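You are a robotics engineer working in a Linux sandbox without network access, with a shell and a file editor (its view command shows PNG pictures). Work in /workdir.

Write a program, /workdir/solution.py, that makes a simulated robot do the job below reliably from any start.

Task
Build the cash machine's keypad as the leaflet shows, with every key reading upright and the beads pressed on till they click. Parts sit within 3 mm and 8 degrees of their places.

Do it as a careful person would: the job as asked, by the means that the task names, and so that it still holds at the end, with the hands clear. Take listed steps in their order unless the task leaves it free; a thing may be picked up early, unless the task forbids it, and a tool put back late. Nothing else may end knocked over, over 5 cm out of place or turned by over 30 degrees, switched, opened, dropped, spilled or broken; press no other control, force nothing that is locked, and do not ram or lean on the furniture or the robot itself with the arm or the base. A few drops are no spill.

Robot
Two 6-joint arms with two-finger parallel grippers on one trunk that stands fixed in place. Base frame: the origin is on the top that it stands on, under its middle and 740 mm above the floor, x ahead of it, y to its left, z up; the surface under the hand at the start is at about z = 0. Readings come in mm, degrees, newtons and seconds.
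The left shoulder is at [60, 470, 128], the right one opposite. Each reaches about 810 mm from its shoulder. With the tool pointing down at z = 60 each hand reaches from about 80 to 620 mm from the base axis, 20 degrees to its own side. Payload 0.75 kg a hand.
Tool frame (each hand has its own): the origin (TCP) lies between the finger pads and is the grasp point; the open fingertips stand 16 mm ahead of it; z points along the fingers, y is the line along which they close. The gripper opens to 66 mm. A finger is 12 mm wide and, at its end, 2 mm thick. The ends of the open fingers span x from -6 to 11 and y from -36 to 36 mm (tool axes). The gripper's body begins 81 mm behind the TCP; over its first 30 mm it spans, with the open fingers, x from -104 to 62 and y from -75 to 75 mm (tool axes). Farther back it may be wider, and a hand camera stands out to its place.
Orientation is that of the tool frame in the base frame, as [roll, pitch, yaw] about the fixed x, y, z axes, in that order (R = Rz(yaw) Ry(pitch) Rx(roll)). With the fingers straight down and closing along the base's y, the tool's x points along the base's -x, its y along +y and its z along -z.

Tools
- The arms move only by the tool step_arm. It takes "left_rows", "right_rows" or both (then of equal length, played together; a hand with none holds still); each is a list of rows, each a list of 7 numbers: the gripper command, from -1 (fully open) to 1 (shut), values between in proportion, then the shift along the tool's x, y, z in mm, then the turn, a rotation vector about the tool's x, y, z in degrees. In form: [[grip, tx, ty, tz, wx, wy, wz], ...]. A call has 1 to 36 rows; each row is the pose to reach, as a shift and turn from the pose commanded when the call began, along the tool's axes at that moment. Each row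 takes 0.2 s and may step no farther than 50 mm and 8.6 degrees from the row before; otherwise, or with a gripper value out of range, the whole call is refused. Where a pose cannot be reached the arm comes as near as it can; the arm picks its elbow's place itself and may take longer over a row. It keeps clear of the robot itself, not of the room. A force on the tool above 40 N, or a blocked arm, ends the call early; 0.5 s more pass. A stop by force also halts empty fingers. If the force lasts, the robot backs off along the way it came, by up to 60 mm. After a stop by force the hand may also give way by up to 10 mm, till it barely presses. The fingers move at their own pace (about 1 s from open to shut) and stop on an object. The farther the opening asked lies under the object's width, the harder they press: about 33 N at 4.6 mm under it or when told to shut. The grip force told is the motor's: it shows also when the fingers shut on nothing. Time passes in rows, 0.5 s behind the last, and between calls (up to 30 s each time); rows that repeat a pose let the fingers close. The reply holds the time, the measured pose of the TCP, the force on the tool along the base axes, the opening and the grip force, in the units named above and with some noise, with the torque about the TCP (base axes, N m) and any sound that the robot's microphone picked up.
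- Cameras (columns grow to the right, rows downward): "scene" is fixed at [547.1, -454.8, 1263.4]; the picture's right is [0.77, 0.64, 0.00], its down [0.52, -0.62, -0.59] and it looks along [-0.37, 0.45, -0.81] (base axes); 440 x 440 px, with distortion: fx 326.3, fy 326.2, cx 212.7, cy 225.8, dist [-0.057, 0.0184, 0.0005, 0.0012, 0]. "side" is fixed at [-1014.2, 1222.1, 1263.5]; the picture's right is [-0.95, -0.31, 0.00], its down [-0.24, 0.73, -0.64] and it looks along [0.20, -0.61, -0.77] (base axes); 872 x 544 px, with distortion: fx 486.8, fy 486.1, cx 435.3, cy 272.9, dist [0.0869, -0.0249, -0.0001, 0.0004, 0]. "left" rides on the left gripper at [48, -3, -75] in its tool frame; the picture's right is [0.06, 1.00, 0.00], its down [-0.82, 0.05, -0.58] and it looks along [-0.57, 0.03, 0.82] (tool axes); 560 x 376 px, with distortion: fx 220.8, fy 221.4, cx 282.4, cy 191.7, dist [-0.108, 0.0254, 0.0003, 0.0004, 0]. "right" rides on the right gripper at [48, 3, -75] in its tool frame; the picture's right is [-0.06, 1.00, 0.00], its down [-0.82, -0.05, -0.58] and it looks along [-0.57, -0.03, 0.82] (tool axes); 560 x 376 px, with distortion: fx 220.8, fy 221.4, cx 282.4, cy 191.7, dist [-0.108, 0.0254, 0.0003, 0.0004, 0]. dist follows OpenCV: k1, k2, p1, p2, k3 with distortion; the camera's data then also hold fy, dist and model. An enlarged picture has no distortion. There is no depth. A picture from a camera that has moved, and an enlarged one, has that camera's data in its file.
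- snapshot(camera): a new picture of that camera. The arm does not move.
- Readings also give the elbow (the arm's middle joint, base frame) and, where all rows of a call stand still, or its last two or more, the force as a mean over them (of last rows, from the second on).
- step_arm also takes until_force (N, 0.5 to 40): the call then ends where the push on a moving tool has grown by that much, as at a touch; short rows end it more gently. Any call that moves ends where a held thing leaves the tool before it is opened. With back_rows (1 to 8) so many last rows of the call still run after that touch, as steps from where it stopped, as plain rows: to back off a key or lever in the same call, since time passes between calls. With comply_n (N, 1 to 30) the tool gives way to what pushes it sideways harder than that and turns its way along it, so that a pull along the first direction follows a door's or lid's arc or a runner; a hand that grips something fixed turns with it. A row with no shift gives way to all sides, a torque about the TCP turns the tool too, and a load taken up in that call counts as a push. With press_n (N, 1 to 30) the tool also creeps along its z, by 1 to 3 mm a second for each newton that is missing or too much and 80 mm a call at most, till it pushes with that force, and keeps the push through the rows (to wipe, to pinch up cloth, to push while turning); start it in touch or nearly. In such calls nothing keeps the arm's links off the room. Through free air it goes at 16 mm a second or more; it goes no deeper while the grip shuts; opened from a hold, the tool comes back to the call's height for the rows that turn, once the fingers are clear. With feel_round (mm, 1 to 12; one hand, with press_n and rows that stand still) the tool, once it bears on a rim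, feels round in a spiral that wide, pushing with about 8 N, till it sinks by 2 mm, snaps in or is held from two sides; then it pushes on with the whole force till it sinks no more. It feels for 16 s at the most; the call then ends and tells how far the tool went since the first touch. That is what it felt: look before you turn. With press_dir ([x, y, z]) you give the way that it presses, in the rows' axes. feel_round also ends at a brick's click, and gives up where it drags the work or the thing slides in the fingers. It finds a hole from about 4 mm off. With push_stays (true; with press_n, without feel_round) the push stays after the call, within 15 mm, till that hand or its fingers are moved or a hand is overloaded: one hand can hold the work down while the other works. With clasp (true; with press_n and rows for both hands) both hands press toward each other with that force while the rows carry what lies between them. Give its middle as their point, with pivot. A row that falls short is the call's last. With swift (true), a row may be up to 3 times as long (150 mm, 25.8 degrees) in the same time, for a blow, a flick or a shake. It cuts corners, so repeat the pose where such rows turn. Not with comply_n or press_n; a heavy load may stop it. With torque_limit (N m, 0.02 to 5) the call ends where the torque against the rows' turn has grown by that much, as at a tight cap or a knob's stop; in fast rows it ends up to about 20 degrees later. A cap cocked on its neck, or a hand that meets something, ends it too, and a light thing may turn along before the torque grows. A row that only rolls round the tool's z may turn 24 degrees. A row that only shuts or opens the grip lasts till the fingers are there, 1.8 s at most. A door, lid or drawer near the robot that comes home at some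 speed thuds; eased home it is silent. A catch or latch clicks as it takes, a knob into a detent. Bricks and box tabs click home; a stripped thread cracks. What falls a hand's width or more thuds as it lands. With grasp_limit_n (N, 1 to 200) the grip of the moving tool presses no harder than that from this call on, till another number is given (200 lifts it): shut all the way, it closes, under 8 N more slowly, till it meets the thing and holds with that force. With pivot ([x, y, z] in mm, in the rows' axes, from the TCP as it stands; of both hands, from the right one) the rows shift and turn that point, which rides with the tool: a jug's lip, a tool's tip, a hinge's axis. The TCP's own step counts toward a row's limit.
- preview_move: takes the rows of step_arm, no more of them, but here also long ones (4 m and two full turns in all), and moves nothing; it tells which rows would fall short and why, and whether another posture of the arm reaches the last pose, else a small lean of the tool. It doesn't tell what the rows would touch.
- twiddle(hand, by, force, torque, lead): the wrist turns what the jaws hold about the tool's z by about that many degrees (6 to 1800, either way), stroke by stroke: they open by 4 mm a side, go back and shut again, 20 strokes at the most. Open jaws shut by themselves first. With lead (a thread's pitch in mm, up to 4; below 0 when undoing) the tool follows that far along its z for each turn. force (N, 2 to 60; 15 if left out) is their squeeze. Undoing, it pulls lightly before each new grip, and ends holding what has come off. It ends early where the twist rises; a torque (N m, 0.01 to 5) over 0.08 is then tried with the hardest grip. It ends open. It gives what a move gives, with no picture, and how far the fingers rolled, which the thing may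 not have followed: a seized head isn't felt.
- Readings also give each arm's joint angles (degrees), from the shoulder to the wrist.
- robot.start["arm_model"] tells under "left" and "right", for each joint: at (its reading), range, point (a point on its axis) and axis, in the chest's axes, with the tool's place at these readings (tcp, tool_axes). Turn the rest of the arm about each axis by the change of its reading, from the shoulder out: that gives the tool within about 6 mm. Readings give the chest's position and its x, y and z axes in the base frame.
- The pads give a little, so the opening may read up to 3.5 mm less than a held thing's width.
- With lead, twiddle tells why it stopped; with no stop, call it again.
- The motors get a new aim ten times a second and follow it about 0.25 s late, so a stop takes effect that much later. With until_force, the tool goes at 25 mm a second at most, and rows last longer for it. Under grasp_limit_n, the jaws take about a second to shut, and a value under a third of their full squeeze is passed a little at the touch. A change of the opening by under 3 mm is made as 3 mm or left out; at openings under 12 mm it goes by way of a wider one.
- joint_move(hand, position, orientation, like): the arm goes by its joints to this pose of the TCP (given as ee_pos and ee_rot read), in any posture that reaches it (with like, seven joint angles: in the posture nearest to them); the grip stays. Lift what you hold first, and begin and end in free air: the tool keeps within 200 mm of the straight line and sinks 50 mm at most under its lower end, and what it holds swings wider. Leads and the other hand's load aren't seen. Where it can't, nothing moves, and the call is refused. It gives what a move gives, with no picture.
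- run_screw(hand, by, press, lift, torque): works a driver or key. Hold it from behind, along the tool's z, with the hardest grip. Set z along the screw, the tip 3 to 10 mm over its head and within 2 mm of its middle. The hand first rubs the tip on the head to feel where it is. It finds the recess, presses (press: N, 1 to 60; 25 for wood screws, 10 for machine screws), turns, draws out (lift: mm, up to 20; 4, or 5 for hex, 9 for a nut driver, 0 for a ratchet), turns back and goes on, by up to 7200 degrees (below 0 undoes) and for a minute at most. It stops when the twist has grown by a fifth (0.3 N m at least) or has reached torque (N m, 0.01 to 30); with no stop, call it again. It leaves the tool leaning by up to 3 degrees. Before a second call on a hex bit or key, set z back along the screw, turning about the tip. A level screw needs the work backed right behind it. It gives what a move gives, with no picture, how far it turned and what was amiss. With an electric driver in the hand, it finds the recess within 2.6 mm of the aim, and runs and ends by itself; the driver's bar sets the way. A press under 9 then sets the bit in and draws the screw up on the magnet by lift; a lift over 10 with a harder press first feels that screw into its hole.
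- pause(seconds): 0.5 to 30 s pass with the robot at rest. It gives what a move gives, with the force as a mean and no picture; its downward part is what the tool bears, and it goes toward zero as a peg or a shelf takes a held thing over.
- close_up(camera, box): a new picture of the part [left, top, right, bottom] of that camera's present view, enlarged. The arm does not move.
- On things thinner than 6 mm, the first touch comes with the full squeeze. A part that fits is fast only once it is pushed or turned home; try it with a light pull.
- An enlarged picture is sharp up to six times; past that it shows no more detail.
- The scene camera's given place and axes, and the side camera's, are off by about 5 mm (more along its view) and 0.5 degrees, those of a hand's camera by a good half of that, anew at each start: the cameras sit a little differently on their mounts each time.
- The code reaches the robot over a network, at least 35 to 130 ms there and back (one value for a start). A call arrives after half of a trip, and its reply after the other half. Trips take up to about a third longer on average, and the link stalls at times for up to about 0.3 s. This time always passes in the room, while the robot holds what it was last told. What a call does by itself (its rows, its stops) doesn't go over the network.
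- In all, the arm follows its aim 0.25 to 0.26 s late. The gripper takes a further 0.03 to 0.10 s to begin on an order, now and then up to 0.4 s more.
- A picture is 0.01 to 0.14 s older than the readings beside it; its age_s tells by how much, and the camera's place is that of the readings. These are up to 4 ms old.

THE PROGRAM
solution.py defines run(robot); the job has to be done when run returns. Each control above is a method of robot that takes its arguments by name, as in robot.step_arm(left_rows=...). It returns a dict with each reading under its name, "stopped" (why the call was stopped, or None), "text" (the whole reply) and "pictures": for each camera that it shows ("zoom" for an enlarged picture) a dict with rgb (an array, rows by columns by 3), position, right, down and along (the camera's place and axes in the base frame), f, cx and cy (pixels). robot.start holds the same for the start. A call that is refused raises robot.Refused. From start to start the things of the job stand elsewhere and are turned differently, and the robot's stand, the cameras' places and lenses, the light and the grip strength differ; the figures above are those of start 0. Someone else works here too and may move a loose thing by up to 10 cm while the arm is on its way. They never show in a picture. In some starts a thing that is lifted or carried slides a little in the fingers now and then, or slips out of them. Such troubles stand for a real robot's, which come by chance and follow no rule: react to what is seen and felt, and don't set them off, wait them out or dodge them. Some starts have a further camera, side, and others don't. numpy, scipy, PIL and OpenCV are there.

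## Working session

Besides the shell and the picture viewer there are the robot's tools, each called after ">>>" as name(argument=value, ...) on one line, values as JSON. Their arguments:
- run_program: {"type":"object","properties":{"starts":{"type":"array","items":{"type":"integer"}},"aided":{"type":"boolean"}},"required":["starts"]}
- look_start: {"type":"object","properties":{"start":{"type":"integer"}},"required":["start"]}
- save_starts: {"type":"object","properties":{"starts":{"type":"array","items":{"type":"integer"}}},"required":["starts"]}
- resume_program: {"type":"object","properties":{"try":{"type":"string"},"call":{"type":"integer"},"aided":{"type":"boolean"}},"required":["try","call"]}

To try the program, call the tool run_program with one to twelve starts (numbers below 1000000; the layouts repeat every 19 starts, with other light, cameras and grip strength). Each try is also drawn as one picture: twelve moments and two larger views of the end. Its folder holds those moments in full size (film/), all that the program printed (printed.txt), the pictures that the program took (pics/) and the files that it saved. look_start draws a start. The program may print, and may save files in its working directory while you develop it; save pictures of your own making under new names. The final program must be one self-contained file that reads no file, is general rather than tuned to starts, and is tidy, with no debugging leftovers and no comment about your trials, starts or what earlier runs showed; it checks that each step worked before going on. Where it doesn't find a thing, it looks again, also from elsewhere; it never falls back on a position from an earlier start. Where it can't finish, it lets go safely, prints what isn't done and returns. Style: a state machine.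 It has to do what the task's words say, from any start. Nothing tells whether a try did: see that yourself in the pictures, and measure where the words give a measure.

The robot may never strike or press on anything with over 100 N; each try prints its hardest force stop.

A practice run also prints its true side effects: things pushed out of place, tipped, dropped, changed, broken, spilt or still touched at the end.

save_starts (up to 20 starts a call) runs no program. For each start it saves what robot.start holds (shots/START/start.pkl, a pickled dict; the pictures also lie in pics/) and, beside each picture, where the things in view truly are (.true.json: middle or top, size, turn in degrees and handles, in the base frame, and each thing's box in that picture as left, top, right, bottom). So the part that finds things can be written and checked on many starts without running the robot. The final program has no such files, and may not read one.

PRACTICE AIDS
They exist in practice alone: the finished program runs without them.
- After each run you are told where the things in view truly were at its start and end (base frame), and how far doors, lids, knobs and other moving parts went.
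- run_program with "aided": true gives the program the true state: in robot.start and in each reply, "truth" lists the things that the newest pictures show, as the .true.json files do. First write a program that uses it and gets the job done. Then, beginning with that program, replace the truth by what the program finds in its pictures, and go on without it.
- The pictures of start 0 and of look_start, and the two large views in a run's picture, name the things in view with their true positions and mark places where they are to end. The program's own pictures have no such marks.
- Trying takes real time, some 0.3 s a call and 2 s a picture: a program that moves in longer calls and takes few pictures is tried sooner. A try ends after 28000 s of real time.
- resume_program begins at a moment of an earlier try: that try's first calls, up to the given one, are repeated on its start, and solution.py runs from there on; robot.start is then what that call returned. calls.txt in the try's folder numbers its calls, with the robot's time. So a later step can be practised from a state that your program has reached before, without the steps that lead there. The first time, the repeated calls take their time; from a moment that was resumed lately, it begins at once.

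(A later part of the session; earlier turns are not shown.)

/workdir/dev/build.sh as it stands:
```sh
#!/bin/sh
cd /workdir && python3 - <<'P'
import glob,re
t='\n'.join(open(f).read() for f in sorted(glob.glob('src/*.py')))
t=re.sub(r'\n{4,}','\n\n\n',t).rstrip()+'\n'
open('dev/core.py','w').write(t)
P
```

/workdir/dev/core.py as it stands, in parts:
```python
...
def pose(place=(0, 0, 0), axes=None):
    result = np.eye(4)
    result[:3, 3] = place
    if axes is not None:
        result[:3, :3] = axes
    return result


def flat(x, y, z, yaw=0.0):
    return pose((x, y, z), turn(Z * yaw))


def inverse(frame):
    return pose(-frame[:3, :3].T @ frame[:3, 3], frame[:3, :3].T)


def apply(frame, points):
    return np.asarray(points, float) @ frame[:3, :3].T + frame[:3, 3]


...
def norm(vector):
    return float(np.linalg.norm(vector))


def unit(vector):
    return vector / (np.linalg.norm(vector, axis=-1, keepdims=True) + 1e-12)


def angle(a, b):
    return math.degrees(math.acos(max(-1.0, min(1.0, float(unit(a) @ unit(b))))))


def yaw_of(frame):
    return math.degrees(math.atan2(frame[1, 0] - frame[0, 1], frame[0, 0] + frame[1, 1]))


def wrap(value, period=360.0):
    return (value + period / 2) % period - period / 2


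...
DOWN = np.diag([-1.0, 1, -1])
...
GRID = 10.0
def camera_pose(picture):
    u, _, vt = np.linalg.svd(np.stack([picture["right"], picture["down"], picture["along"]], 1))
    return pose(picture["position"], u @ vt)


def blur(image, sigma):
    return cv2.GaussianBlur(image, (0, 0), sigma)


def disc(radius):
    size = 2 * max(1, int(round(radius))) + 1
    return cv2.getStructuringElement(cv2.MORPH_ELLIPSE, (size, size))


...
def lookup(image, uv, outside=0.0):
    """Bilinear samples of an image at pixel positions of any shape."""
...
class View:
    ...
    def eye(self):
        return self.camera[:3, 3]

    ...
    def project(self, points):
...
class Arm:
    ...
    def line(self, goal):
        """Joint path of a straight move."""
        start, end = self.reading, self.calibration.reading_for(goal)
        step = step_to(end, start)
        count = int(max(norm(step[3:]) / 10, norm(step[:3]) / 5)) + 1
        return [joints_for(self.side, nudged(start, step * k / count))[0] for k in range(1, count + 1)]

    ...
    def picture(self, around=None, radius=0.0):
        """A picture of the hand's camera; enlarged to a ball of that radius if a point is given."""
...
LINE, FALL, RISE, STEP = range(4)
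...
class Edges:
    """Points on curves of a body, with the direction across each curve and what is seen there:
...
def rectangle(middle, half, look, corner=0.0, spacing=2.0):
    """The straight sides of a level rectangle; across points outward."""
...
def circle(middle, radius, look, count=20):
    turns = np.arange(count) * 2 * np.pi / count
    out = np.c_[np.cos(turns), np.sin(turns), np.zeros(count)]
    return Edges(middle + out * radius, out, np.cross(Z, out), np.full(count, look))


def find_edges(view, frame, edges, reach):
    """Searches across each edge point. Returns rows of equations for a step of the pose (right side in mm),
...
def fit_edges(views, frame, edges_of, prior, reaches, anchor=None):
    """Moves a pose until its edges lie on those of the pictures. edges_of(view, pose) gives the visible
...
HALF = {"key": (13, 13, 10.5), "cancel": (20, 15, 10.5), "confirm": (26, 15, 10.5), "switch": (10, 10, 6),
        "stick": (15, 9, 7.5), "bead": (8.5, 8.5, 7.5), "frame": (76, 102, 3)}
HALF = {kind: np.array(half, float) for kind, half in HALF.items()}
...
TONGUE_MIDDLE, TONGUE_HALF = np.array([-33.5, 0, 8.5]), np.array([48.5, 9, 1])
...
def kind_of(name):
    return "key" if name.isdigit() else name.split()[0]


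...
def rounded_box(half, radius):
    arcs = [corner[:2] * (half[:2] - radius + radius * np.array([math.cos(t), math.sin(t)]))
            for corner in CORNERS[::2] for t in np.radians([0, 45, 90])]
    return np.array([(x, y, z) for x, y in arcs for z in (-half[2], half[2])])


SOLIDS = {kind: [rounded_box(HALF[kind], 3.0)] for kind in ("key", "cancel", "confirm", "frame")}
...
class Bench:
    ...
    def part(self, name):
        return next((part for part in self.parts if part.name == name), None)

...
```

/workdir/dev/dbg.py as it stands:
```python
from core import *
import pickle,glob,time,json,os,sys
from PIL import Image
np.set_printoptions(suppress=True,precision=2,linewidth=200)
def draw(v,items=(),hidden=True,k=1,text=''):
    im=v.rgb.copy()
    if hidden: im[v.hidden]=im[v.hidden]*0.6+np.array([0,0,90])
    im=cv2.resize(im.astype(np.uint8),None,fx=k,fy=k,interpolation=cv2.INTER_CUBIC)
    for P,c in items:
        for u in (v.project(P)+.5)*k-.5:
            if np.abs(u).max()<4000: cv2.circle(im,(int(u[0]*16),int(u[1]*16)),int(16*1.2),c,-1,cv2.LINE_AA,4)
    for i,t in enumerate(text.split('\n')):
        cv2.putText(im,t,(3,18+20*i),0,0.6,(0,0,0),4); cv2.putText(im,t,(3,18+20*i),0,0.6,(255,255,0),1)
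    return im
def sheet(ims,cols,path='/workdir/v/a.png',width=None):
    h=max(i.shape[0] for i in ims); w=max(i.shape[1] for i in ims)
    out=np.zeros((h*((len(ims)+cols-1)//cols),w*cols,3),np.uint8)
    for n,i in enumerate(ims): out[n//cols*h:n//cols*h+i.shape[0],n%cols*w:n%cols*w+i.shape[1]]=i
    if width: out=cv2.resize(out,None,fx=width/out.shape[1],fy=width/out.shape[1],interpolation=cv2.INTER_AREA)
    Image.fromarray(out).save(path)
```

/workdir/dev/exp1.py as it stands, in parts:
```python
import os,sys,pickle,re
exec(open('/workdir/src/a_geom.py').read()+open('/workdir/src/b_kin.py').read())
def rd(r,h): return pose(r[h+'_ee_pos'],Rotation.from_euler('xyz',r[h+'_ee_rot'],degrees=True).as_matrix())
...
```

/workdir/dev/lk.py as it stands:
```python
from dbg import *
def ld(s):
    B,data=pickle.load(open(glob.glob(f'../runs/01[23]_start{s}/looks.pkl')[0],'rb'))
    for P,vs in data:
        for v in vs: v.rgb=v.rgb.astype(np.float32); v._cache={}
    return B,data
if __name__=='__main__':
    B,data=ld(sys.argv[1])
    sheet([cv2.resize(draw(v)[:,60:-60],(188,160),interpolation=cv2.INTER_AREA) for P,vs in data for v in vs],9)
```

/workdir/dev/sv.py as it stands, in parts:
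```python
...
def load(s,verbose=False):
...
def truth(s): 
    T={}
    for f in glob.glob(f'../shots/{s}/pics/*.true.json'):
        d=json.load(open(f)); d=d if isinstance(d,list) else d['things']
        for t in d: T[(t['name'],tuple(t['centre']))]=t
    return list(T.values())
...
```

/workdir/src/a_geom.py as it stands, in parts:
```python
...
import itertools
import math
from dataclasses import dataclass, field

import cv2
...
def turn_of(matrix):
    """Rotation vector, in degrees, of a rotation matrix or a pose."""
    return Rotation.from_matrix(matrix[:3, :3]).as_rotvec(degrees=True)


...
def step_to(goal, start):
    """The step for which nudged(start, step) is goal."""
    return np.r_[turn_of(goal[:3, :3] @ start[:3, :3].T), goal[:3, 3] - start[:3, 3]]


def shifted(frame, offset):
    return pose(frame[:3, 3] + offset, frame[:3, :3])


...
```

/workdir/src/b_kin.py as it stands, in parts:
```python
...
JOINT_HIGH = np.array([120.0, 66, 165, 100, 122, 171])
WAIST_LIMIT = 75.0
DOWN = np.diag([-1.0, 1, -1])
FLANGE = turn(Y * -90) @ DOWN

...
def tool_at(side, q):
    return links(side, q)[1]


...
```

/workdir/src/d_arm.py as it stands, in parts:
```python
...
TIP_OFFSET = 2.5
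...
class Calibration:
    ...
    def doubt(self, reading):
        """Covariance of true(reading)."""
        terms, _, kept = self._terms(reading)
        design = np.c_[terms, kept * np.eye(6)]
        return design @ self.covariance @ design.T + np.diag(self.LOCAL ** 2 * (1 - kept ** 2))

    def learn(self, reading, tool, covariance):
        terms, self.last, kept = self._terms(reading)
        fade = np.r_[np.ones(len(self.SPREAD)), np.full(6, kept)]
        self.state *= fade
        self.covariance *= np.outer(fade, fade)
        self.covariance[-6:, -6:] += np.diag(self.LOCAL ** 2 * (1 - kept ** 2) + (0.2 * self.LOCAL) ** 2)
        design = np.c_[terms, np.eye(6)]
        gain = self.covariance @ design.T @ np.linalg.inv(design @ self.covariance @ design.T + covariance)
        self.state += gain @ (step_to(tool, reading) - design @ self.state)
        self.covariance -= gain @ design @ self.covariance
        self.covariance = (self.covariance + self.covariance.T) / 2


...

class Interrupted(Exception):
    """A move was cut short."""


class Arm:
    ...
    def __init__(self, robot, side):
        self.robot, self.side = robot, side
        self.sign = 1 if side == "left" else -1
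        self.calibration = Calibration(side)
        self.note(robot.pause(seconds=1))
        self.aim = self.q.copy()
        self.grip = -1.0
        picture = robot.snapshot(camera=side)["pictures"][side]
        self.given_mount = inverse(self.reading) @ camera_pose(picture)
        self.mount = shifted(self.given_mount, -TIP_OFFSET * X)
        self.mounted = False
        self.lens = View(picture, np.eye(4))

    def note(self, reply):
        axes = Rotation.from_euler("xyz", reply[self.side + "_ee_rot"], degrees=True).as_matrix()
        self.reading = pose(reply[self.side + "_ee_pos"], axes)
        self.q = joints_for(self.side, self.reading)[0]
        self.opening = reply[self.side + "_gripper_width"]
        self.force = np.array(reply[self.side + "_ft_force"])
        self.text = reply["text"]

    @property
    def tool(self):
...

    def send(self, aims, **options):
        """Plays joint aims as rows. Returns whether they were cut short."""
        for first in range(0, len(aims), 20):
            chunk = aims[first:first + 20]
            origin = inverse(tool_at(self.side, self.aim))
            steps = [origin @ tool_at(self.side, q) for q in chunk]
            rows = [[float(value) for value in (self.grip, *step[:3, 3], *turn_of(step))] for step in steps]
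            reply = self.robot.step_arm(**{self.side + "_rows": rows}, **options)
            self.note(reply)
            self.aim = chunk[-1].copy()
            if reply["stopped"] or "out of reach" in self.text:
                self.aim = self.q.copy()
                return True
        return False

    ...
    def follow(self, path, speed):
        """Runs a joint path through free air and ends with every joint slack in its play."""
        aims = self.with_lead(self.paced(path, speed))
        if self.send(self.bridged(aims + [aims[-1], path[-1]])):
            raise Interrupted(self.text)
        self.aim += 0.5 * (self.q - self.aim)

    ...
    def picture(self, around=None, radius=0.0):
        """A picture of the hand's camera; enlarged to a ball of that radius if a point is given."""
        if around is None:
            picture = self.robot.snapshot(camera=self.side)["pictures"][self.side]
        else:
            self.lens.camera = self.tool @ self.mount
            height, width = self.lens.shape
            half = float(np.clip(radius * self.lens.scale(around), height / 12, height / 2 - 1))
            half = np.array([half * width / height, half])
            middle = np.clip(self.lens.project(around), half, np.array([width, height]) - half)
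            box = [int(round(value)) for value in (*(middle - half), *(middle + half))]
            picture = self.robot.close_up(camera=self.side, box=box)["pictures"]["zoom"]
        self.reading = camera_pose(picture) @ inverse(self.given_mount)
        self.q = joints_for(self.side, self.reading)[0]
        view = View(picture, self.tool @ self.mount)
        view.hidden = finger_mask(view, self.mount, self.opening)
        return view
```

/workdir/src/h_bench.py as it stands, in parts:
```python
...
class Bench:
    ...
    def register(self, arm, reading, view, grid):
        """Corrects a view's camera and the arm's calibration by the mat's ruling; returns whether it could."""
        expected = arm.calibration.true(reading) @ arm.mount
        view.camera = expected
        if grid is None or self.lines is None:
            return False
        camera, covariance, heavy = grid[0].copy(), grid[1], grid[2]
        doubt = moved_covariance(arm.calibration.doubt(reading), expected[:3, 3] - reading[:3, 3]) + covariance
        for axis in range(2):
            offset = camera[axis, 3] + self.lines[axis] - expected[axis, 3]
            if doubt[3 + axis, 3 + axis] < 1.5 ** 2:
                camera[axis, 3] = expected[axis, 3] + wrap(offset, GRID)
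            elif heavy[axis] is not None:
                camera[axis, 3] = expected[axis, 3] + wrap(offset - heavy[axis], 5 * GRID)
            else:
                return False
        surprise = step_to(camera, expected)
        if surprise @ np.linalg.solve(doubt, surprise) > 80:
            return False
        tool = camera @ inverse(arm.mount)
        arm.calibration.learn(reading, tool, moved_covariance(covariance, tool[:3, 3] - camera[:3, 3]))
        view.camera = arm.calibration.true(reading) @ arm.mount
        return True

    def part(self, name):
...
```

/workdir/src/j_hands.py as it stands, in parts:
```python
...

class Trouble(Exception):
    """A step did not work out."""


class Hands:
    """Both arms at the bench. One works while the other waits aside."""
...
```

View /workdir/v/a.png

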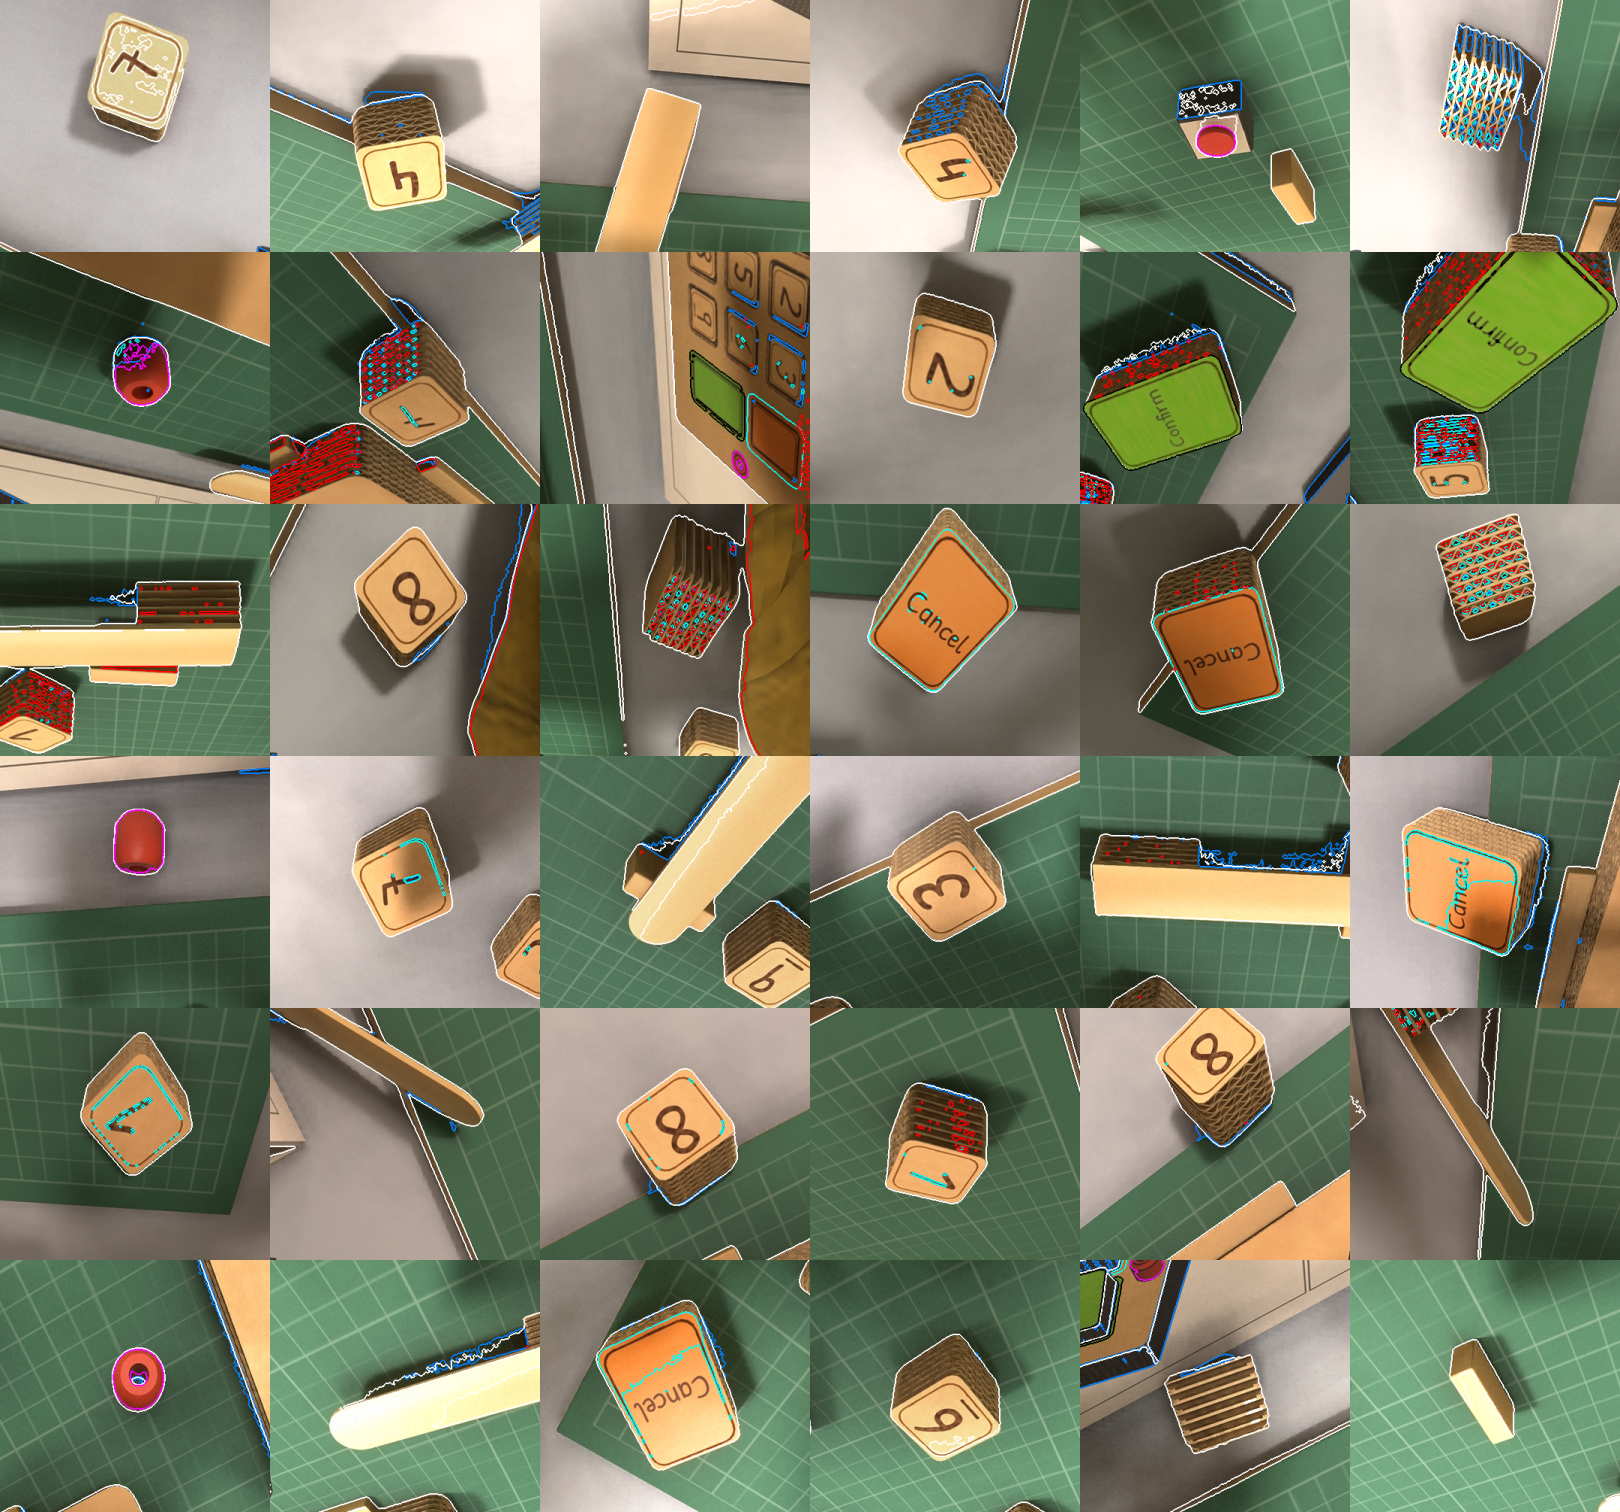

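```bash
cd /workdir; cat > src/g_find.py <<'E'

# ---------------------------------------------------------------- finding parts in pictures

PEN_INSET = 1.75
PLATE_HALF = 9.25
PATCH = (np.stack(np.meshgrid(np.arange(32), np.arange(32), indexing="ij"), -1) - 15.5) * -0.625


def outline(view, frame, solids, spacing=1.5):
    """Edges of the silhouette that a body of convex solids shows to a view."""
    hulls, rims = [], []
    for solid in solids:
        uv = view.project(apply(frame, solid)).astype(np.float32)
        order = cv2.convexHull(uv, returnPoints=False).ravel()
        corners = solid[np.r_[order, order[0]]]
        sides = np.diff(corners, axis=0)
        marks = np.r_[0, np.cumsum(np.linalg.norm(sides, axis=1))]
        ticks = np.arange(spacing / 2, marks[-1], spacing)
        side = np.searchsorted(marks, ticks) - 1
        points = corners[side] + unit(sides[side]) * (ticks - marks[side])[:, None]
        hulls.append(uv[order])
        rims.append(Edges(points, unit(points - solid.mean(0)), unit(sides[side]), np.full(len(ticks), STEP)))
    if len(solids) == 1:
        return rims[0]
    outer = [[cv2.pointPolygonTest(hull, point, True) < -0.3 for point in view.project(apply(frame, rim.points)).tolist()]
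             for rim, hull in zip(rims, hulls[::-1])]
    return rims[0][np.array(outer[0])] + rims[1][np.array(outer[1])]


def part_edges(kind):
    """The function that gives the edges which a view shows of a kind of part."""
    half = HALF[kind]
    if kind == "switch":
        marks = circle(9 * Z, 6, STEP) + rectangle(6 * Z, (PLATE_HALF,) * 2, FALL, 1, 1.5)
    elif kind == "bead":
        marks = circle(half[2] * Z, 3.25, RISE)
    elif kind == "stick":
        marks = rectangle(TONGUE_MIDDLE + Z, TONGUE_HALF[:2], STEP, 8, 3)
    else:
        marks = rectangle(half[2] * Z, half[:2] - PEN_INSET, LINE, 2.5, 1.0)

    def visible(view, frame):
        sight = unit(apply(inverse(frame), view.eye))
        edges = outline(view, frame, SOLIDS[kind])
        if kind == "bead" and sight[2] < -0.3:
            return edges + circle(-half[2] * Z, 3.25, RISE)
        return edges + marks if sight[2] > 0.3 else edges

    return frame_edges if kind == "frame" else visible


def quadrangles(view, point, radius):
    """Corners of the smooth four-sided patches that a view shows near a point."""
    scale, middle = view.scale(point), view.project(point)
    sigma = max(1.0, 0.2 * scale)
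    smooth = blur(view.log, sigma)
    slope = np.hypot(cv2.Sobel(smooth, -1, 1, 0), cv2.Sobel(smooth, -1, 0, 1)).max(-1) * sigma / 3.2
    found = []
    for threshold in (0.05, 0.09, 0.16, 0.28):
        count, labels, stats, centres = cv2.connectedComponentsWithStats((slope < threshold).astype(np.uint8), connectivity=4)
        for label in range(1, count):
            if not 60 < stats[label, 4] / scale ** 2 < 2200 or norm(centres[label] - middle) > radius * scale:
                continue
            rim = cv2.findContours((labels == label).astype(np.uint8), cv2.RETR_EXTERNAL, cv2.CHAIN_APPROX_NONE)[0][0]
            corners = four_corners(rim)
            if corners is not None and all(np.abs(corners.mean(0) - other.mean(0)).max() > scale or abs(
                    cv2.contourArea(corners) / cv2.contourArea(other) - 1) > 0.12 for other in found):
                found.append(corners)
    return found


def four_corners(contour):
    """Corners of a contour that is a quadrangle with rounded corners, counterclockwise in the picture."""
    hull = cv2.convexHull(contour, clockwise=True)[:, 0].astype(np.float32)
    area = cv2.contourArea(hull)
    if len(hull) < 4 or cv2.contourArea(contour) < 0.6 * area:
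        return None
    first, second = np.unravel_index(np.linalg.norm(hull[:, None] - hull, axis=-1).argmax(), (len(hull),) * 2)
    aside = (hull - hull[first]) @ ((hull[second] - hull[first])[::-1] * (1, -1))
    tips = sorted({first, second, aside.argmax(), aside.argmin()})
    if len(tips) < 4:
        return None
    lines = []
    for start, end in zip(tips, tips[1:] + [tips[0] + len(hull)]):
        chain = hull[np.arange(start, end + 1) % len(hull)]
        marks = np.r_[0, np.cumsum(np.linalg.norm(np.diff(chain, axis=0), axis=1))]
        ends = [[np.interp(share * marks[-1], marks, values) for values in chain.T] + [1] for share in (0.22, 0.78)]
        lines.append(np.cross(*ends))
    corners = np.cross(lines, np.roll(lines, 1, 0))
    if np.abs(corners[:, 2]).min() < 1e-6:
        return None
    corners = (corners[:, :2] / corners[:, 2:]).astype(np.float32)
    return corners if cv2.isContourConvex(corners) and 0.97 < cv2.contourArea(corners) / area < 1.13 else None


def face_poses(view, corners, half):
    """Poses of a level rectangle, seen from above, that has these corners in a view."""
    rays = np.ascontiguousarray(view.rays(corners)[:, :2])
    model = np.array([(1, 1, 0), (-1, 1, 0), (-1, -1, 0), (1, -1, 0)], float) * (*half, 0)
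    for start in range(1 if half[0] == half[1] else 2):
        _, turns, places, errors = cv2.solvePnPGeneric(model, np.roll(rays, start, 0), np.eye(3), None, flags=cv2.SOLVEPNP_IPPE)
        for vector, place, error in zip(turns, places, errors.ravel()):
            if error * place[2, 0] < min(0.6, 0.12 + 2.5 * errors.min() * place[2, 0]):
                yield view.camera @ pose(place.ravel(), cv2.Rodrigues(vector)[0])


def face_patch(view, frame, kind):
    """The middle of a key's face, straightened, as the share of light that ink takes away."""
    points = apply(frame, np.dstack([PATCH, np.full((32, 32), HALF[kind][2])]))
    patch = lookup(blur(view.grey, max(0.5, 0.25 * view.scale(frame[:3, 3]))), view.project(points))
    return cv2.morphologyEx(patch, cv2.MORPH_BLACKHAT, disc(4))
E
sh dev/build.sh; cd dev; cat > t3.py <<'E'
from lk import *
from sv import truth
TR={19:0,20:1,21:2,22:3,24:5,29:10}
NM=dict(zip('one two three four five six seven eight nine'.split(),'123456789'))
def tname(t):
    n=t['name'].split(); return NM[n[1]] if n[0]=='number' else n[0] if n[1]=='key' else n[1]
def truths(s,B):
    T=truth(TR[s]); off=np.r_[B.part('frame').place[:2]-[t for t in T if 'frame' in t['name']][0]['centre'][:2],0]
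    return [(tname(t),np.array(t['centre'])+off,t['yaw']+90,t['tilt']) for t in T]
if __name__=='__main__':
  out={}; t0=time.time(); n=0
  for s in TR:
    B,data=ld(s); T=truths(s,B)
    for P,vs in data:
        name,c,yaw,tilt=min(T,key=lambda t:norm(t[1]-P))
        if norm(c-P)>15 or name in('bead','stick','switch') or tilt>60: continue
        kind=kind_of(name)
        for v in vs:
            n+=1; best=None; Q=quadrangles(v,P,30)
            for q in Q:
                for F in face_poses(v,q,HALF[kind][:2]-PEN_INSET-.7):
                    F=F@pose(-Z*10.5)
                    if norm(F[:3,3]-c)>25: continue
                    f=fit_edges([v],F,part_edges(kind),(8,8,8,5,5,5),(1.2,.8,.5))
                    if best is None or f.support>best.support: best=f
            if best is None: print(s,name,'none',len(Q),round(tilt),round(angle(v.eye-c,Z))); continue
            F=max((best.pose@flat(0,0,0,a) for a in range(0,360,90)),key=lambda F:-abs(wrap(yaw_of(F)-yaw)))
            out.setdefault(name,[]).append((face_patch(v,F,kind),best.support,F[:3,3]-c,angle(F[:3,2],Z)-tilt,v.registered,(F[:3,3]-c)@unit(c-v.eye)))
  print((time.time()-t0)/n); pickle.dump(out,open('/tmp/faces.pkl','wb'))
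  for k,l in sorted(out.items()): print(k,len(l),np.percentile([x[1] for x in l],[0,20,50]),np.median([x[2] for x in l],0),np.std([x[2] for x in l if x[1]>.6],0),np.percentile([abs(x[3]) for x in l],[50,90,100]),np.median([x[5] for x in l]).round(2))
  sheet([cv2.resize(np.stack([255-np.clip(l[i][0]/l[i][0].max()*255,0,255)]*3,-1).astype(np.uint8),(80,80),interpolation=cv2.INTER_CUBIC) if i<len(l) else np.zeros((80,80,3),np.uint8) for k,l in sorted(out.items()) for i in range(18)],18)
E
python3 t3.py
```

```text
20 cancel none 4 0 15
24 cancel none 34 0 19
24 cancel none 13 0 36
24 cancel none 12 0 32
24 5 none 4 23 52
0.04420059414233191
1 15 [0.86 0.89 0.94] [ 0.03 -0.18 -0.43] [2.25 2.78 0.91] [1.51 1.82 2.25] 0.96
2 18 [0.88 0.92 0.98] [-0.34 -0.26 -0.29] [0.62 0.67 1.11] [1.72 2.5  2.69] 0.41
3 18 [0.88 0.9  0.94] [-0.02 -0.18 -0.5 ] [2.43 3.11 0.62] [1.53 1.89 2.55] 0.58
4 15 [0.83 0.89 0.92] [ 0.11  0.25 -0.46] [2.44 3.65 1.11] [1.32 2.09 2.18] 0.77
5 14 [0.85 0.91 0.97] [-0.01 -0.18  0.05] [0.65 0.28 0.56] [1.   1.98 2.22] -0.14
6 12 [0.86 0.89 0.91] [ 0.13 -0.11 -0.16] [2.86 3.56 0.67] [1.66 2.12 2.26] 0.07
7 15 [0.88 0.92 0.96] [ 0.01  0.21 -0.89] [0.63 1.61 1.27] [1.94 2.24 2.37] 0.99
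8 18 [0.86 0.9  0.93] [ 0.09 -0.15 -0.31] [2.34 3.08 0.67] [1.06 1.68 2.11] 0.31
9 15 [0.88 0.89 0.92] [ 0.29  0.01 -0.57] [2.34 2.69 0.65] [1.47 2.13 2.89] 0.7
cancel 14 [0.69 0.77 0.84] [ 0.06 -0.16  1.16] [0.8  2.56 0.99] [1.7  3.38 3.88] -1.24
confirm 18 [0.52 0.73 0.82] [ 0.25 -0.44  1.9 ] [1.37 0.83 1.5 ] [  2.59   3.   113.3 ] -2.43
```

View /workdir/v/a.png

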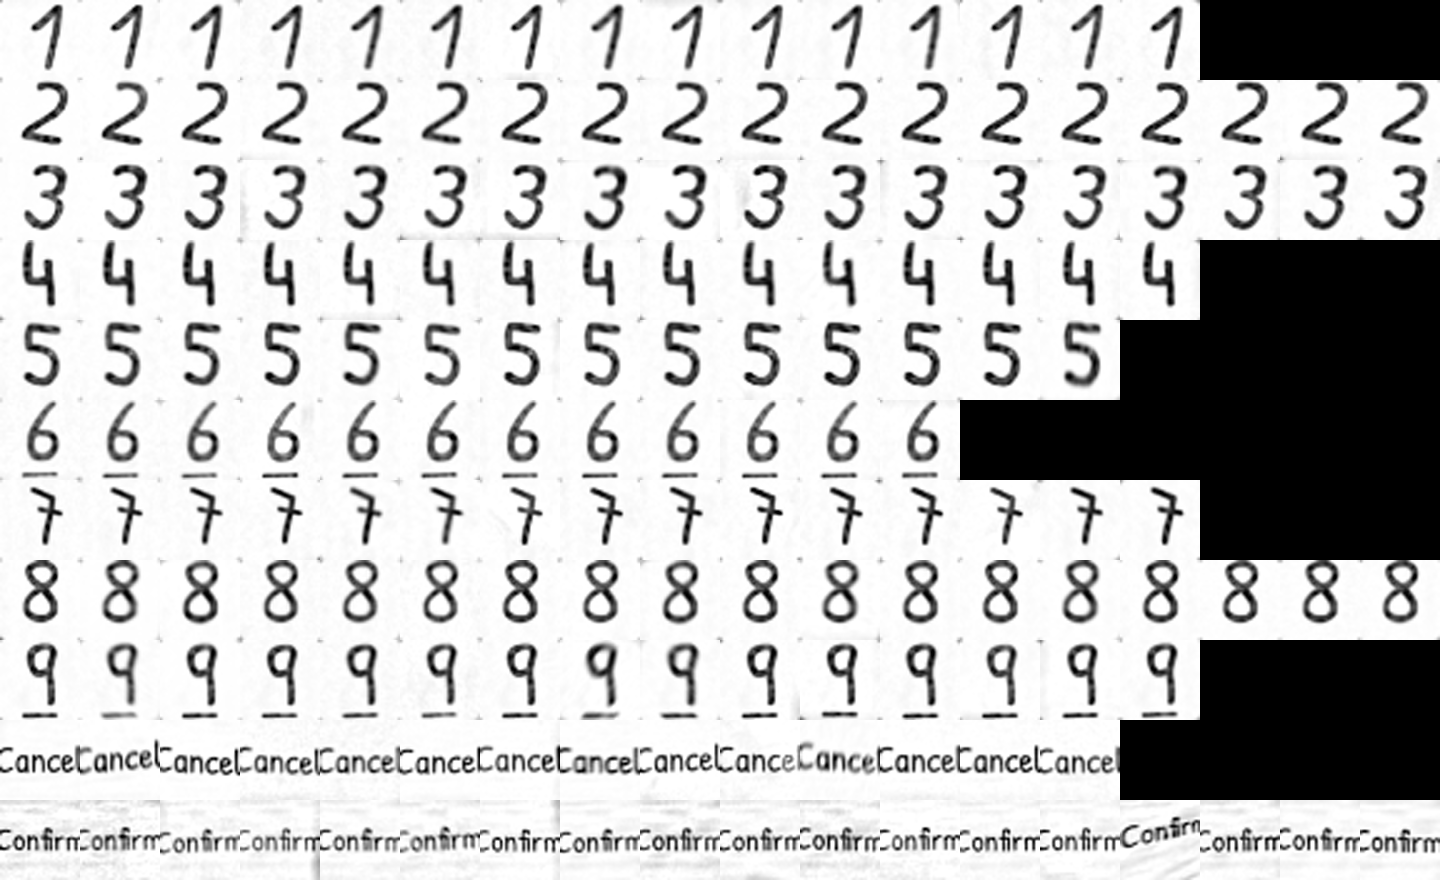

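```bash
cd /workdir/dev; cp t3.py fc.py; cat > t3.py <<'E'
from fc import *
fits=[]
for s in TR:
    B,data=ld(s); T=truths(s,B); line=[]
    for P,vs in data:
        name,c,yaw,tilt=min(T,key=lambda t:norm(t[1]-P))
        if norm(c-P)>15 or name in('bead','stick','switch') or tilt>60: continue
        kind=kind_of(name)
        for v in vs:
            best=None
            for q in quadrangles(v,P,30):
                for F in face_poses(v,q,HALF[kind][:2]-PEN_INSET-.7):
                    F=F@pose(-Z*10.5)
                    if norm(F[:3,3]-c)>25: continue
                    f=fit_edges([v],F,part_edges(kind),(8,8,8,5,5,5),(1.2,.8,.5))
                    if best is None or f.support>best.support: best=f
            if best is None: continue
            F=max((best.pose@flat(0,0,0,a) for a in range(0,360,90)),key=lambda F:-abs(wrap(yaw_of(F)-yaw)))
            e=F[:3,3]-c; fits.append((s,name,v,F,c,tilt))
            if norm(e)>3: line.append(f'{name}{"" if v.registered else "u"}{e.round()}')
    print(s,B.lines,*line)
for f in fits: f[2]._cache={}; f[2].rgb=f[2].rgb.astype(np.uint8)
pickle.dump(fits,open('/tmp/fits.pkl','wb'))
E
python3 t3.py; grep -n 'True\|False' ../runs/012_start19/log.txt | head -12
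```

```text
19 [-11.77  21.16] 4[-0.  2. -2.]
20 [-8.43 15.15] 1[ 1. 10.  2.] 1u[-9.  4. -1.] 4[-9. 10.  1.] 4[ 1. 11. -2.] 8[ 1. 10.  0.] 8[-10.   9.  -1.] 6[ 0. 10. -1.] 6[-10.   8.  -1.] cancel[1. 9. 1.] 3[ 1. 10.  0.] 3[-10.   9.  -1.] 9[-9. 11.  1.] confirmu[3. 0. 4.]
21 [-11.53  20.34] 8u[ 1.  2. -2.] cancel[ 1. -2.  2.] 2[-1.  2. -2.] confirmu[ 2. -1.  3.]
22 [-8.67 18.86] 2[-2. -1. -2.] confirm[-1. -1.  3.] confirm[ 3. -2.  2.]
24 [-12.81  20.65] 4[ 0. -3. -3.] confirmu[0. 1. 3.] confirm[-1. -1.  4.] confirm[ 5. -2. 23.]
29 [-12.43  20.84] cancel[1. 1. 3.] cancel[-0. -3.  3.] 7[ 0. -2. -3.] 7[ 0.  5. -4.] confirm[ 2. -1.  4.]
2:    left False [ 0.07 -0.03  0.09 -0.03 -0.56 -0.32] [-12.   1. 117.  15.  50. -50.]
4:    left True [ 0.4   0.03 -0.06  2.23 -0.14  0.05] [ -13.   39.   68.    7.  109. -161.]
6:    left True [-0.12  0.09  0.01  2.19  1.05 -0.28] [  8.   9. 109. -25.  67. 110.]
8:    left True [-0.06  0.07 -0.04  3.33 -0.73  0.32] [-10. -24. 140. -16.  79. 147.]
10:    left True [-0.05 -0.13  0.04  0.81  0.18 -0.29] [-19. -47. 154.  -7.  54.  15.]
12:    left True [-0.03  0.09  0.07  0.9  -2.15 -0.32] [ -55.   -4.  133.   16.   83. -151.]
14:    left True [-0.02  0.04 -0.04  0.79 -2.07 -0.55] [ -25.   -2.  121.   16.   73. -120.]
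16:    left True [-0.1   0.03 -0.01  2.55 -0.61 -0.71] [  1.  19. 101. -20.  92. 157.]
18:    left True [-0.08 -0.09  0.07  0.52  0.3  -0.78] [  1. -32. 156. -41.  29.  63.]
20:    left True [-0.   -0.1   0.01  0.78  0.99 -0.11] [-17.  10. 107.  -8.  45.  19.]
22:    left True [ 0.    0.08  0.01  0.77 -2.05 -0.68] [ -38.   38.   62.   24.  104. -126.]
24:    left True [-0.16  0.05  0.07  2.53 -0.38 -0.34] [ -6.  45.  56. -25. 107. 145.]
```

```bash
cd /workdir/dev; head -24 ../runs/013_start20/log.txt | grep 'left'; cat > t3.py <<'E'
from dbg import *
for f in sorted(glob.glob('../runs/007_start1[56]/*.pkl'))[::3]:
    d=pickle.load(open(f,'rb'))
    if 'r' not in d: print(d.keys()); break
    h,p=list(d['full']['pictures'].items())[0]; r=d['r']
    T=pose(r[h+'_ee_pos'],Rotation.from_euler('xyz',r[h+'_ee_rot'],degrees=True).as_matrix())
    M=inverse(T)@camera_pose(p); print(f[17:30],h,M[:3,3],T[:3,:3]@(M[:3,3]-(48,-3 if h=='left' else 3,-75)),Rotation.from_matrix(M[:3,:3]).as_euler('xyz',degrees=True),T[:3,3],r[h+'_ee_rot'])
E
python3 t3.py
```

```text
    left True [-0.01  0.    0.07 -0.58  0.15 -0.62] [-43. -16. 136.  -0.  61. -41.]
    left True [ 0.27  0.11 -0.04 -2.44  8.95  2.76] [ -49.    0.  123.    4.   78. -169.]
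    left False [ 0.05 -0.22  0.02 -2.46  1.51  0.  ] [-33. -18. 139.   1.  59.  88.]
    left True [ 0.01 -0.08  0.01 -3.41  4.39 -0.46] [-35.   9. 106.   1.  66. 116.]
    left True [ 0.14 -0.04  0.07  2.8   0.38 -0.61] [-36.  -5. 126.   4.  40.  -7.]
    left True [-0.2  -0.01 -0.   -1.08  1.26 -0.93] [ -45.   20.   92.   14.   83. -136.]
    left True [-0.18 -0.08  0.09  2.23  1.24  0.82] [ -28.   28.   76.   -1.   76. -146.]
    left True [ 0.21 -0.14 -0.02 -2.5   6.04 -0.13] [-18.  32.  73. -19.  80. 108.]
    left True [ 0.02  0.05  0.01 -0.48 -1.64  0.02] [-34.  15. 100.  15.  50. -41.]
    left False [ 0.02  0.03  0.05 -0.53 -0.37  0.42] [-35.  24.  83.  14.  59. -40.]
    left True [-0.21 -0.07  0.06  0.67  1.04  0.54] [ -34.   44.   49.   -0.   87. -152.]
    left True [ 0.02 -0.2   0.06 -2.99  3.85  0.04] [-22.  35.  67. -20.  81. 104.]Traceback (most recent call last):
  File "/workdir/dev/t3.py", line 5, in <module>
    h,p=list(d['full']['pictures'].items())[0]; r=d['r']
             ~~~~~~~~~^^^^^^^^^^^^
KeyError: 'pictures'
```

```bash
cd /workdir/dev; cat > t3.py <<'E'
from dbg import *
for f in sorted(glob.glob('../runs/007_start1[56]/*.pkl'))[::2]:
    d=pickle.load(open(f,'rb'))
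    p=d['full']; r=d['r']; C=camera_pose(p); h=min(('left','right'),key=lambda h:norm(C[:3,3]-r[h+'_ee_pos']))
    T=pose(r[h+'_ee_pos'],Rotation.from_euler('xyz',r[h+'_ee_rot'],degrees=True).as_matrix())
    M=inverse(T)@C; print(f[17:26],h,M[:3,3],T[:3,:3]@(M[:3,3]-(48,-3 if h=='left' else 3,-75)),Rotation.from_matrix(M[:3,:3]).as_euler('xyz',degrees=True),T[:3,3].round(),round(yaw_of(T@pose(axes=DOWN))))
E
python3 t3.py | sort -k2,2 -s
```

```text
15/cancel left [ 49.28  -2.24 -74.79] [-0.05  1.26 -0.82] [-35.15   0.04  86.57] [280. 254.  84.] -50
15/number left [ 47.79  -1.29 -74.1 ] [-0.01  1.71 -0.92] [-35.19  -0.04  86.65] [242.  78.  87.] 0
15/number left [ 47.95  -1.69 -74.2 ] [-0.16  1.31 -0.79] [-35.19  -0.03  86.58] [413. 297.  88.] 0
15/number left [ 47.63  -1.38 -74.19] [ 0.15  1.62 -0.88] [-35.12  -0.09  86.59] [463. 301.  89.] 0
15/number left [ 47.71  -1.43 -74.06] [ 0.05  1.57 -0.99] [-35.18  -0.07  86.56] [320. 322.  88.] 0
15/red_be left [ 49.3   -2.47 -74.59] [-0.03  1.08 -1.  ] [-35.23   0.02  86.53] [415.  76.  81.] -58
15/spring left [ 47.71  -1.48 -74.06] [ 0.05  1.52 -0.98] [-35.12  -0.04  86.59] [428. 165.  86.] 0
16/number left [ 45.45  -3.2  -74.26] [ 2.28 -0.21 -1.35] [-35.05   0.02  86.61] [375. 211.  89.] 0
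16/number left [ 45.35  -3.09 -74.56] [ 2.45 -0.1  -1.1 ] [-35.06  -0.04  86.61] [401. 123.  88.] 0
16/number left [ 45.56  -3.03 -74.33] [ 2.19 -0.04 -1.26] [-35.08   0.04  86.65] [331. 293.  81.] 0
16/number left [ 45.43  -3.35 -74.33] [ 2.3  -0.35 -1.32] [-35.12  -0.02  86.6 ] [457. 140.  84.] 0
16/push_s left [ 47.42  -4.31 -73.6 ] [ 1.79 -0.05 -0.91] [-35.1    0.04  86.61] [337.  54.  82.] 46
15/base0. right [ 47.93   3.29 -75.32] [0.15 0.29 0.29] [-35.19  -0.01  93.49] [ 371. -139.  140.] 0
15/base2. right [ 47.82   3.34 -75.19] [-0.16  0.33  0.23] [-35.15  -0.1   93.42] [ 327. -163.  137.] 45
15/base4. right [ 47.81   2.83 -75.37] [-0.05 -0.25  0.37] [-35.2    0.07  93.45] [ 346. -134.  143.] -60
15/frame1 right [ 47.34   3.23 -75.56] [-0.23  0.65  0.57] [-35.03  -0.06  93.43] [ 400. -319.  124.] 90
16/base0. right [ 47.26   3.11 -75.5 ] [0.84 0.1  0.3 ] [-35.1    0.06  93.49] [ 321. -189.  140.] 0
16/base2. right [ 47.01   2.78 -75.22] [0.78 0.48 0.48] [-35.07  -0.06  93.47] [ 277. -212.  137.] 45
16/base4. right [ 47.69   3.35 -75.42] [ 0.46 -0.1   0.42] [-35.12   0.04  93.44] [ 297. -184.  142.] -60
16/confir right [ 47.33   3.29 -75.44] [0.44 0.11 0.72] [-35.09  -0.06  93.51] [ 201. -362.   82.] -23
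16/frame1 right [ 47.17   2.52 -75.59] [0.48 0.82 0.6 ] [-35.07   0.04  93.54] [ 350. -369.  123.] 90
16/red_be right [ 47.2    2.63 -75.5 ] [0.37 0.42 0.84] [-35.11  -0.01  93.44] [ 296. -269.   81.] 88
16/red_be right [ 47.13   3.49 -75.24] [ 0.79 -0.07  0.65] [-35.05  -0.05  93.51] [404. -96.  82.] -42
```

```bash
cd /workdir; python3 - <<'E'
t=open('src/d_arm.py').read()
t=t.replace('''        self.given_mount = inverse(self.reading) @ camera_pose(picture)
        self.mount = shifted(self.given_mount, -TIP_OFFSET * X)
''','''        self.mount = shifted(inverse(self.reading) @ camera_pose(picture), -TIP_OFFSET * X)
''')
t=t.replace('''        self.text = reply["text"]
''','''        self.text = reply["text"]
        self.given_mount = None
''')
t=t.replace('''        self.reading = camera_pose(picture) @ inverse(self.given_mount)
''','''        if self.given_mount is None:
            self.given_mount = inverse(self.reading) @ camera_pose(picture)
        self.reading = camera_pose(picture) @ inverse(self.given_mount)
''')
t=t.replace('''    def learn(self, reading, tool, covariance):''','''    def loosen(self):
        self.covariance += np.diag(np.r_[0.3 * self.SPREAD, self.LOCAL] ** 2)

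    def learn(self, reading, tool, covariance):''')
t=t.replace('''class Interrupted(Exception):
    """A move was cut short."""
''','''class Trouble(Exception):
    """A step did not work out."""
''').replace("raise Interrupted(self.text)",'raise Trouble("a move of the %s arm was cut short" % self.side)')
t=t.replace('''    def send(self, aims, **options):
        """Plays joint aims as rows. Returns whether they were cut short."""
        for first in range(0, len(aims), 20):
            chunk = aims[first:first + 20]
            origin = inverse(tool_at(self.side, self.aim))
            steps = [origin @ tool_at(self.side, q) for q in chunk]
            rows = [[float(value) for value in (self.grip, *step[:3, 3], *turn_of(step))] for step in steps]
            reply = self.robot.step_arm(**{self.side + "_rows": rows}, **options)
''','''    def rows(self, aims):
        origin = inverse(tool_at(self.side, self.aim))
        steps = [origin @ tool_at(self.side, q) for q in aims]
        return {self.side + "_rows": [[float(v) for v in (self.grip, *step[:3, 3], *turn_of(step))] for step in steps]}

    def clears_foot(self, path):
        """Whether the robot lets the arm run a joint path, which is in doubt where the arm is folded up."""
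        if max(q[2] for q in path) < FOLDED:
            return True
        lead_in = list(np.linspace(self.aim, path[0], 5)[1:-1])
        samples = [path[int(k)] for k in np.linspace(0, len(path) - 1, min(len(path), 24))]
        text = self.robot.preview_move(**self.rows(lead_in + samples))["text"]
        return all(int(row) <= len(lead_in) for row in re.findall(r"\\d+", text.split("(")[0]))

    def send(self, aims, **options):
        """Plays joint aims as rows. Returns whether they were cut short."""
        for first in range(0, len(aims), 20):
            chunk = aims[first:first + 20]
            reply = self.robot.step_arm(**self.rows(chunk), **options)
''')
open('src/d_arm.py','w').write(t)
t=open('src/a_geom.py').read().replace("import math\n","import math\nimport re\n"); open('src/a_geom.py','w').write(t)
t=open('src/b_kin.py').read().replace("WAIST_LIMIT = 75.0\n","WAIST_LIMIT = 75.0\nFOLDED = 130.0\n"); open('src/b_kin.py','w').write(t)
t=open('src/j_hands.py').read().replace('''class Trouble(Exception):
    """A step did not work out."""


''',''); open('src/j_hands.py','w').write(t)
t=open('src/h_bench.py').read()
a=t.index("        for axis in range(2):\n            offset"); b=t.index("        tool = camera @ inverse(arm.mount)")
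t=t[:a]+'''        for axis in range(2):
            offset = camera[axis, 3] + self.lines[axis] - expected[axis, 3]
            nearest = wrap(offset, GRID)
            counted = nearest if heavy[axis] is None else wrap(offset - heavy[axis], 5 * GRID)
            sure = doubt[3 + axis, 3 + axis] < 1.5 ** 2
            if sure and abs(counted - nearest) > 1:
                arm.calibration.loosen()
                return False
            if heavy[axis] is None and not sure:
                return False
            camera[axis, 3] = expected[axis, 3] + counted
        surprise = step_to(camera, expected)
        if surprise @ np.linalg.solve(doubt, surprise) > 60:
            arm.calibration.loosen()
            return False
'''+t[b:]
open('src/h_bench.py','w').write(t)
E
sh dev/build.sh; cd dev; cat > t3.py <<'E'
from dbg import *
from scipy.optimize import least_squares
fits=pickle.load(open('/tmp/fits.pkl','rb'))
for kind in('key','cancel','confirm'):
    L=[(v,flat(*F[:3,3],yaw_of(F))) for s,n,v,F,c,tilt in fits if kind_of(n)==kind and tilt<1.5 and v.registered and angle(F[:3,2],Z)<6][:45]
    h=HALF[kind].copy(); x=np.array([1.75,1.75,h[1],10.5,3.,0,0])
    for v,_ in L: v.rgb=v.rgb.astype(np.float32)
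    for it in range(5):
        A=[];b=[];sup=[]
        h=np.array([HALF[kind][0],x[2],x[3]]); solid=rounded_box(h,x[4])
        ed=lambda v,F:rectangle((x[5],x[6],h[2]),h[:2]-x[:2],LINE,2.5,1.)+outline(v,F,[solid])
        for i,(v,F) in enumerate(L):
            f=fit_edges([v],F,ed,(.05,.05,5,5,5,5),(1,.6,.5)); F=f.pose; L[i]=(v,F); e=ed(v,F); D,m,fo,_=find_edges(v,F,e,.7); sup.append(f.support)
            S=D[:,3:]@F[:3,:3]; pen=e.look==LINE; P=e.points; sg=np.sign(P)
            corner=(np.abs(P[:,:2])>h[:2]-x[4]+.01).all(1)&~pen; cd=(h[:2]-np.abs(P[:,:2]))/x[4]
            J=np.c_[-S[:,0]*e.across[:,0]*pen,-S[:,1]*e.across[:,1]*pen,S[:,1]*np.where(pen,e.across[:,1],sg[:,1]),S[:,2]*P[:,2]/h[2],-(S[:,:2]*sg[:,:2]*cd).sum(1)*corner,S[:,0]*pen,S[:,1]*pen]
            w=fo/(1+(m/.25)**2); N=D[:,2:]*w[:,None]; Pj=np.eye(len(w))-N@np.linalg.pinv(N)
            A.append(Pj@(J*w[:,None])); b.append(Pj@(m*w))
        x=x+np.linalg.lstsq(np.concatenate(A),np.concatenate(b),rcond=None)[0]
    print(kind,len(L),x,np.median(sup),np.median([F[2,3]+x[3] for v,F in L if F[2,3]>15]))
E
python3 t3.py
```

```text
key 45 [ 1.88  1.87 13.    9.72  3.15  0.01 -0.01] 0.95625 30.35221903471434
cancel 9 [ 1.44  1.43 15.05 10.91  2.88 -0.02 -0.04] 0.8810572687224669 30.131080040091533
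confirm 11 [ 1.36  1.35 15.05  9.98  2.98  0.04  0.08] 0.8830188679245283 29.585289978494643
```

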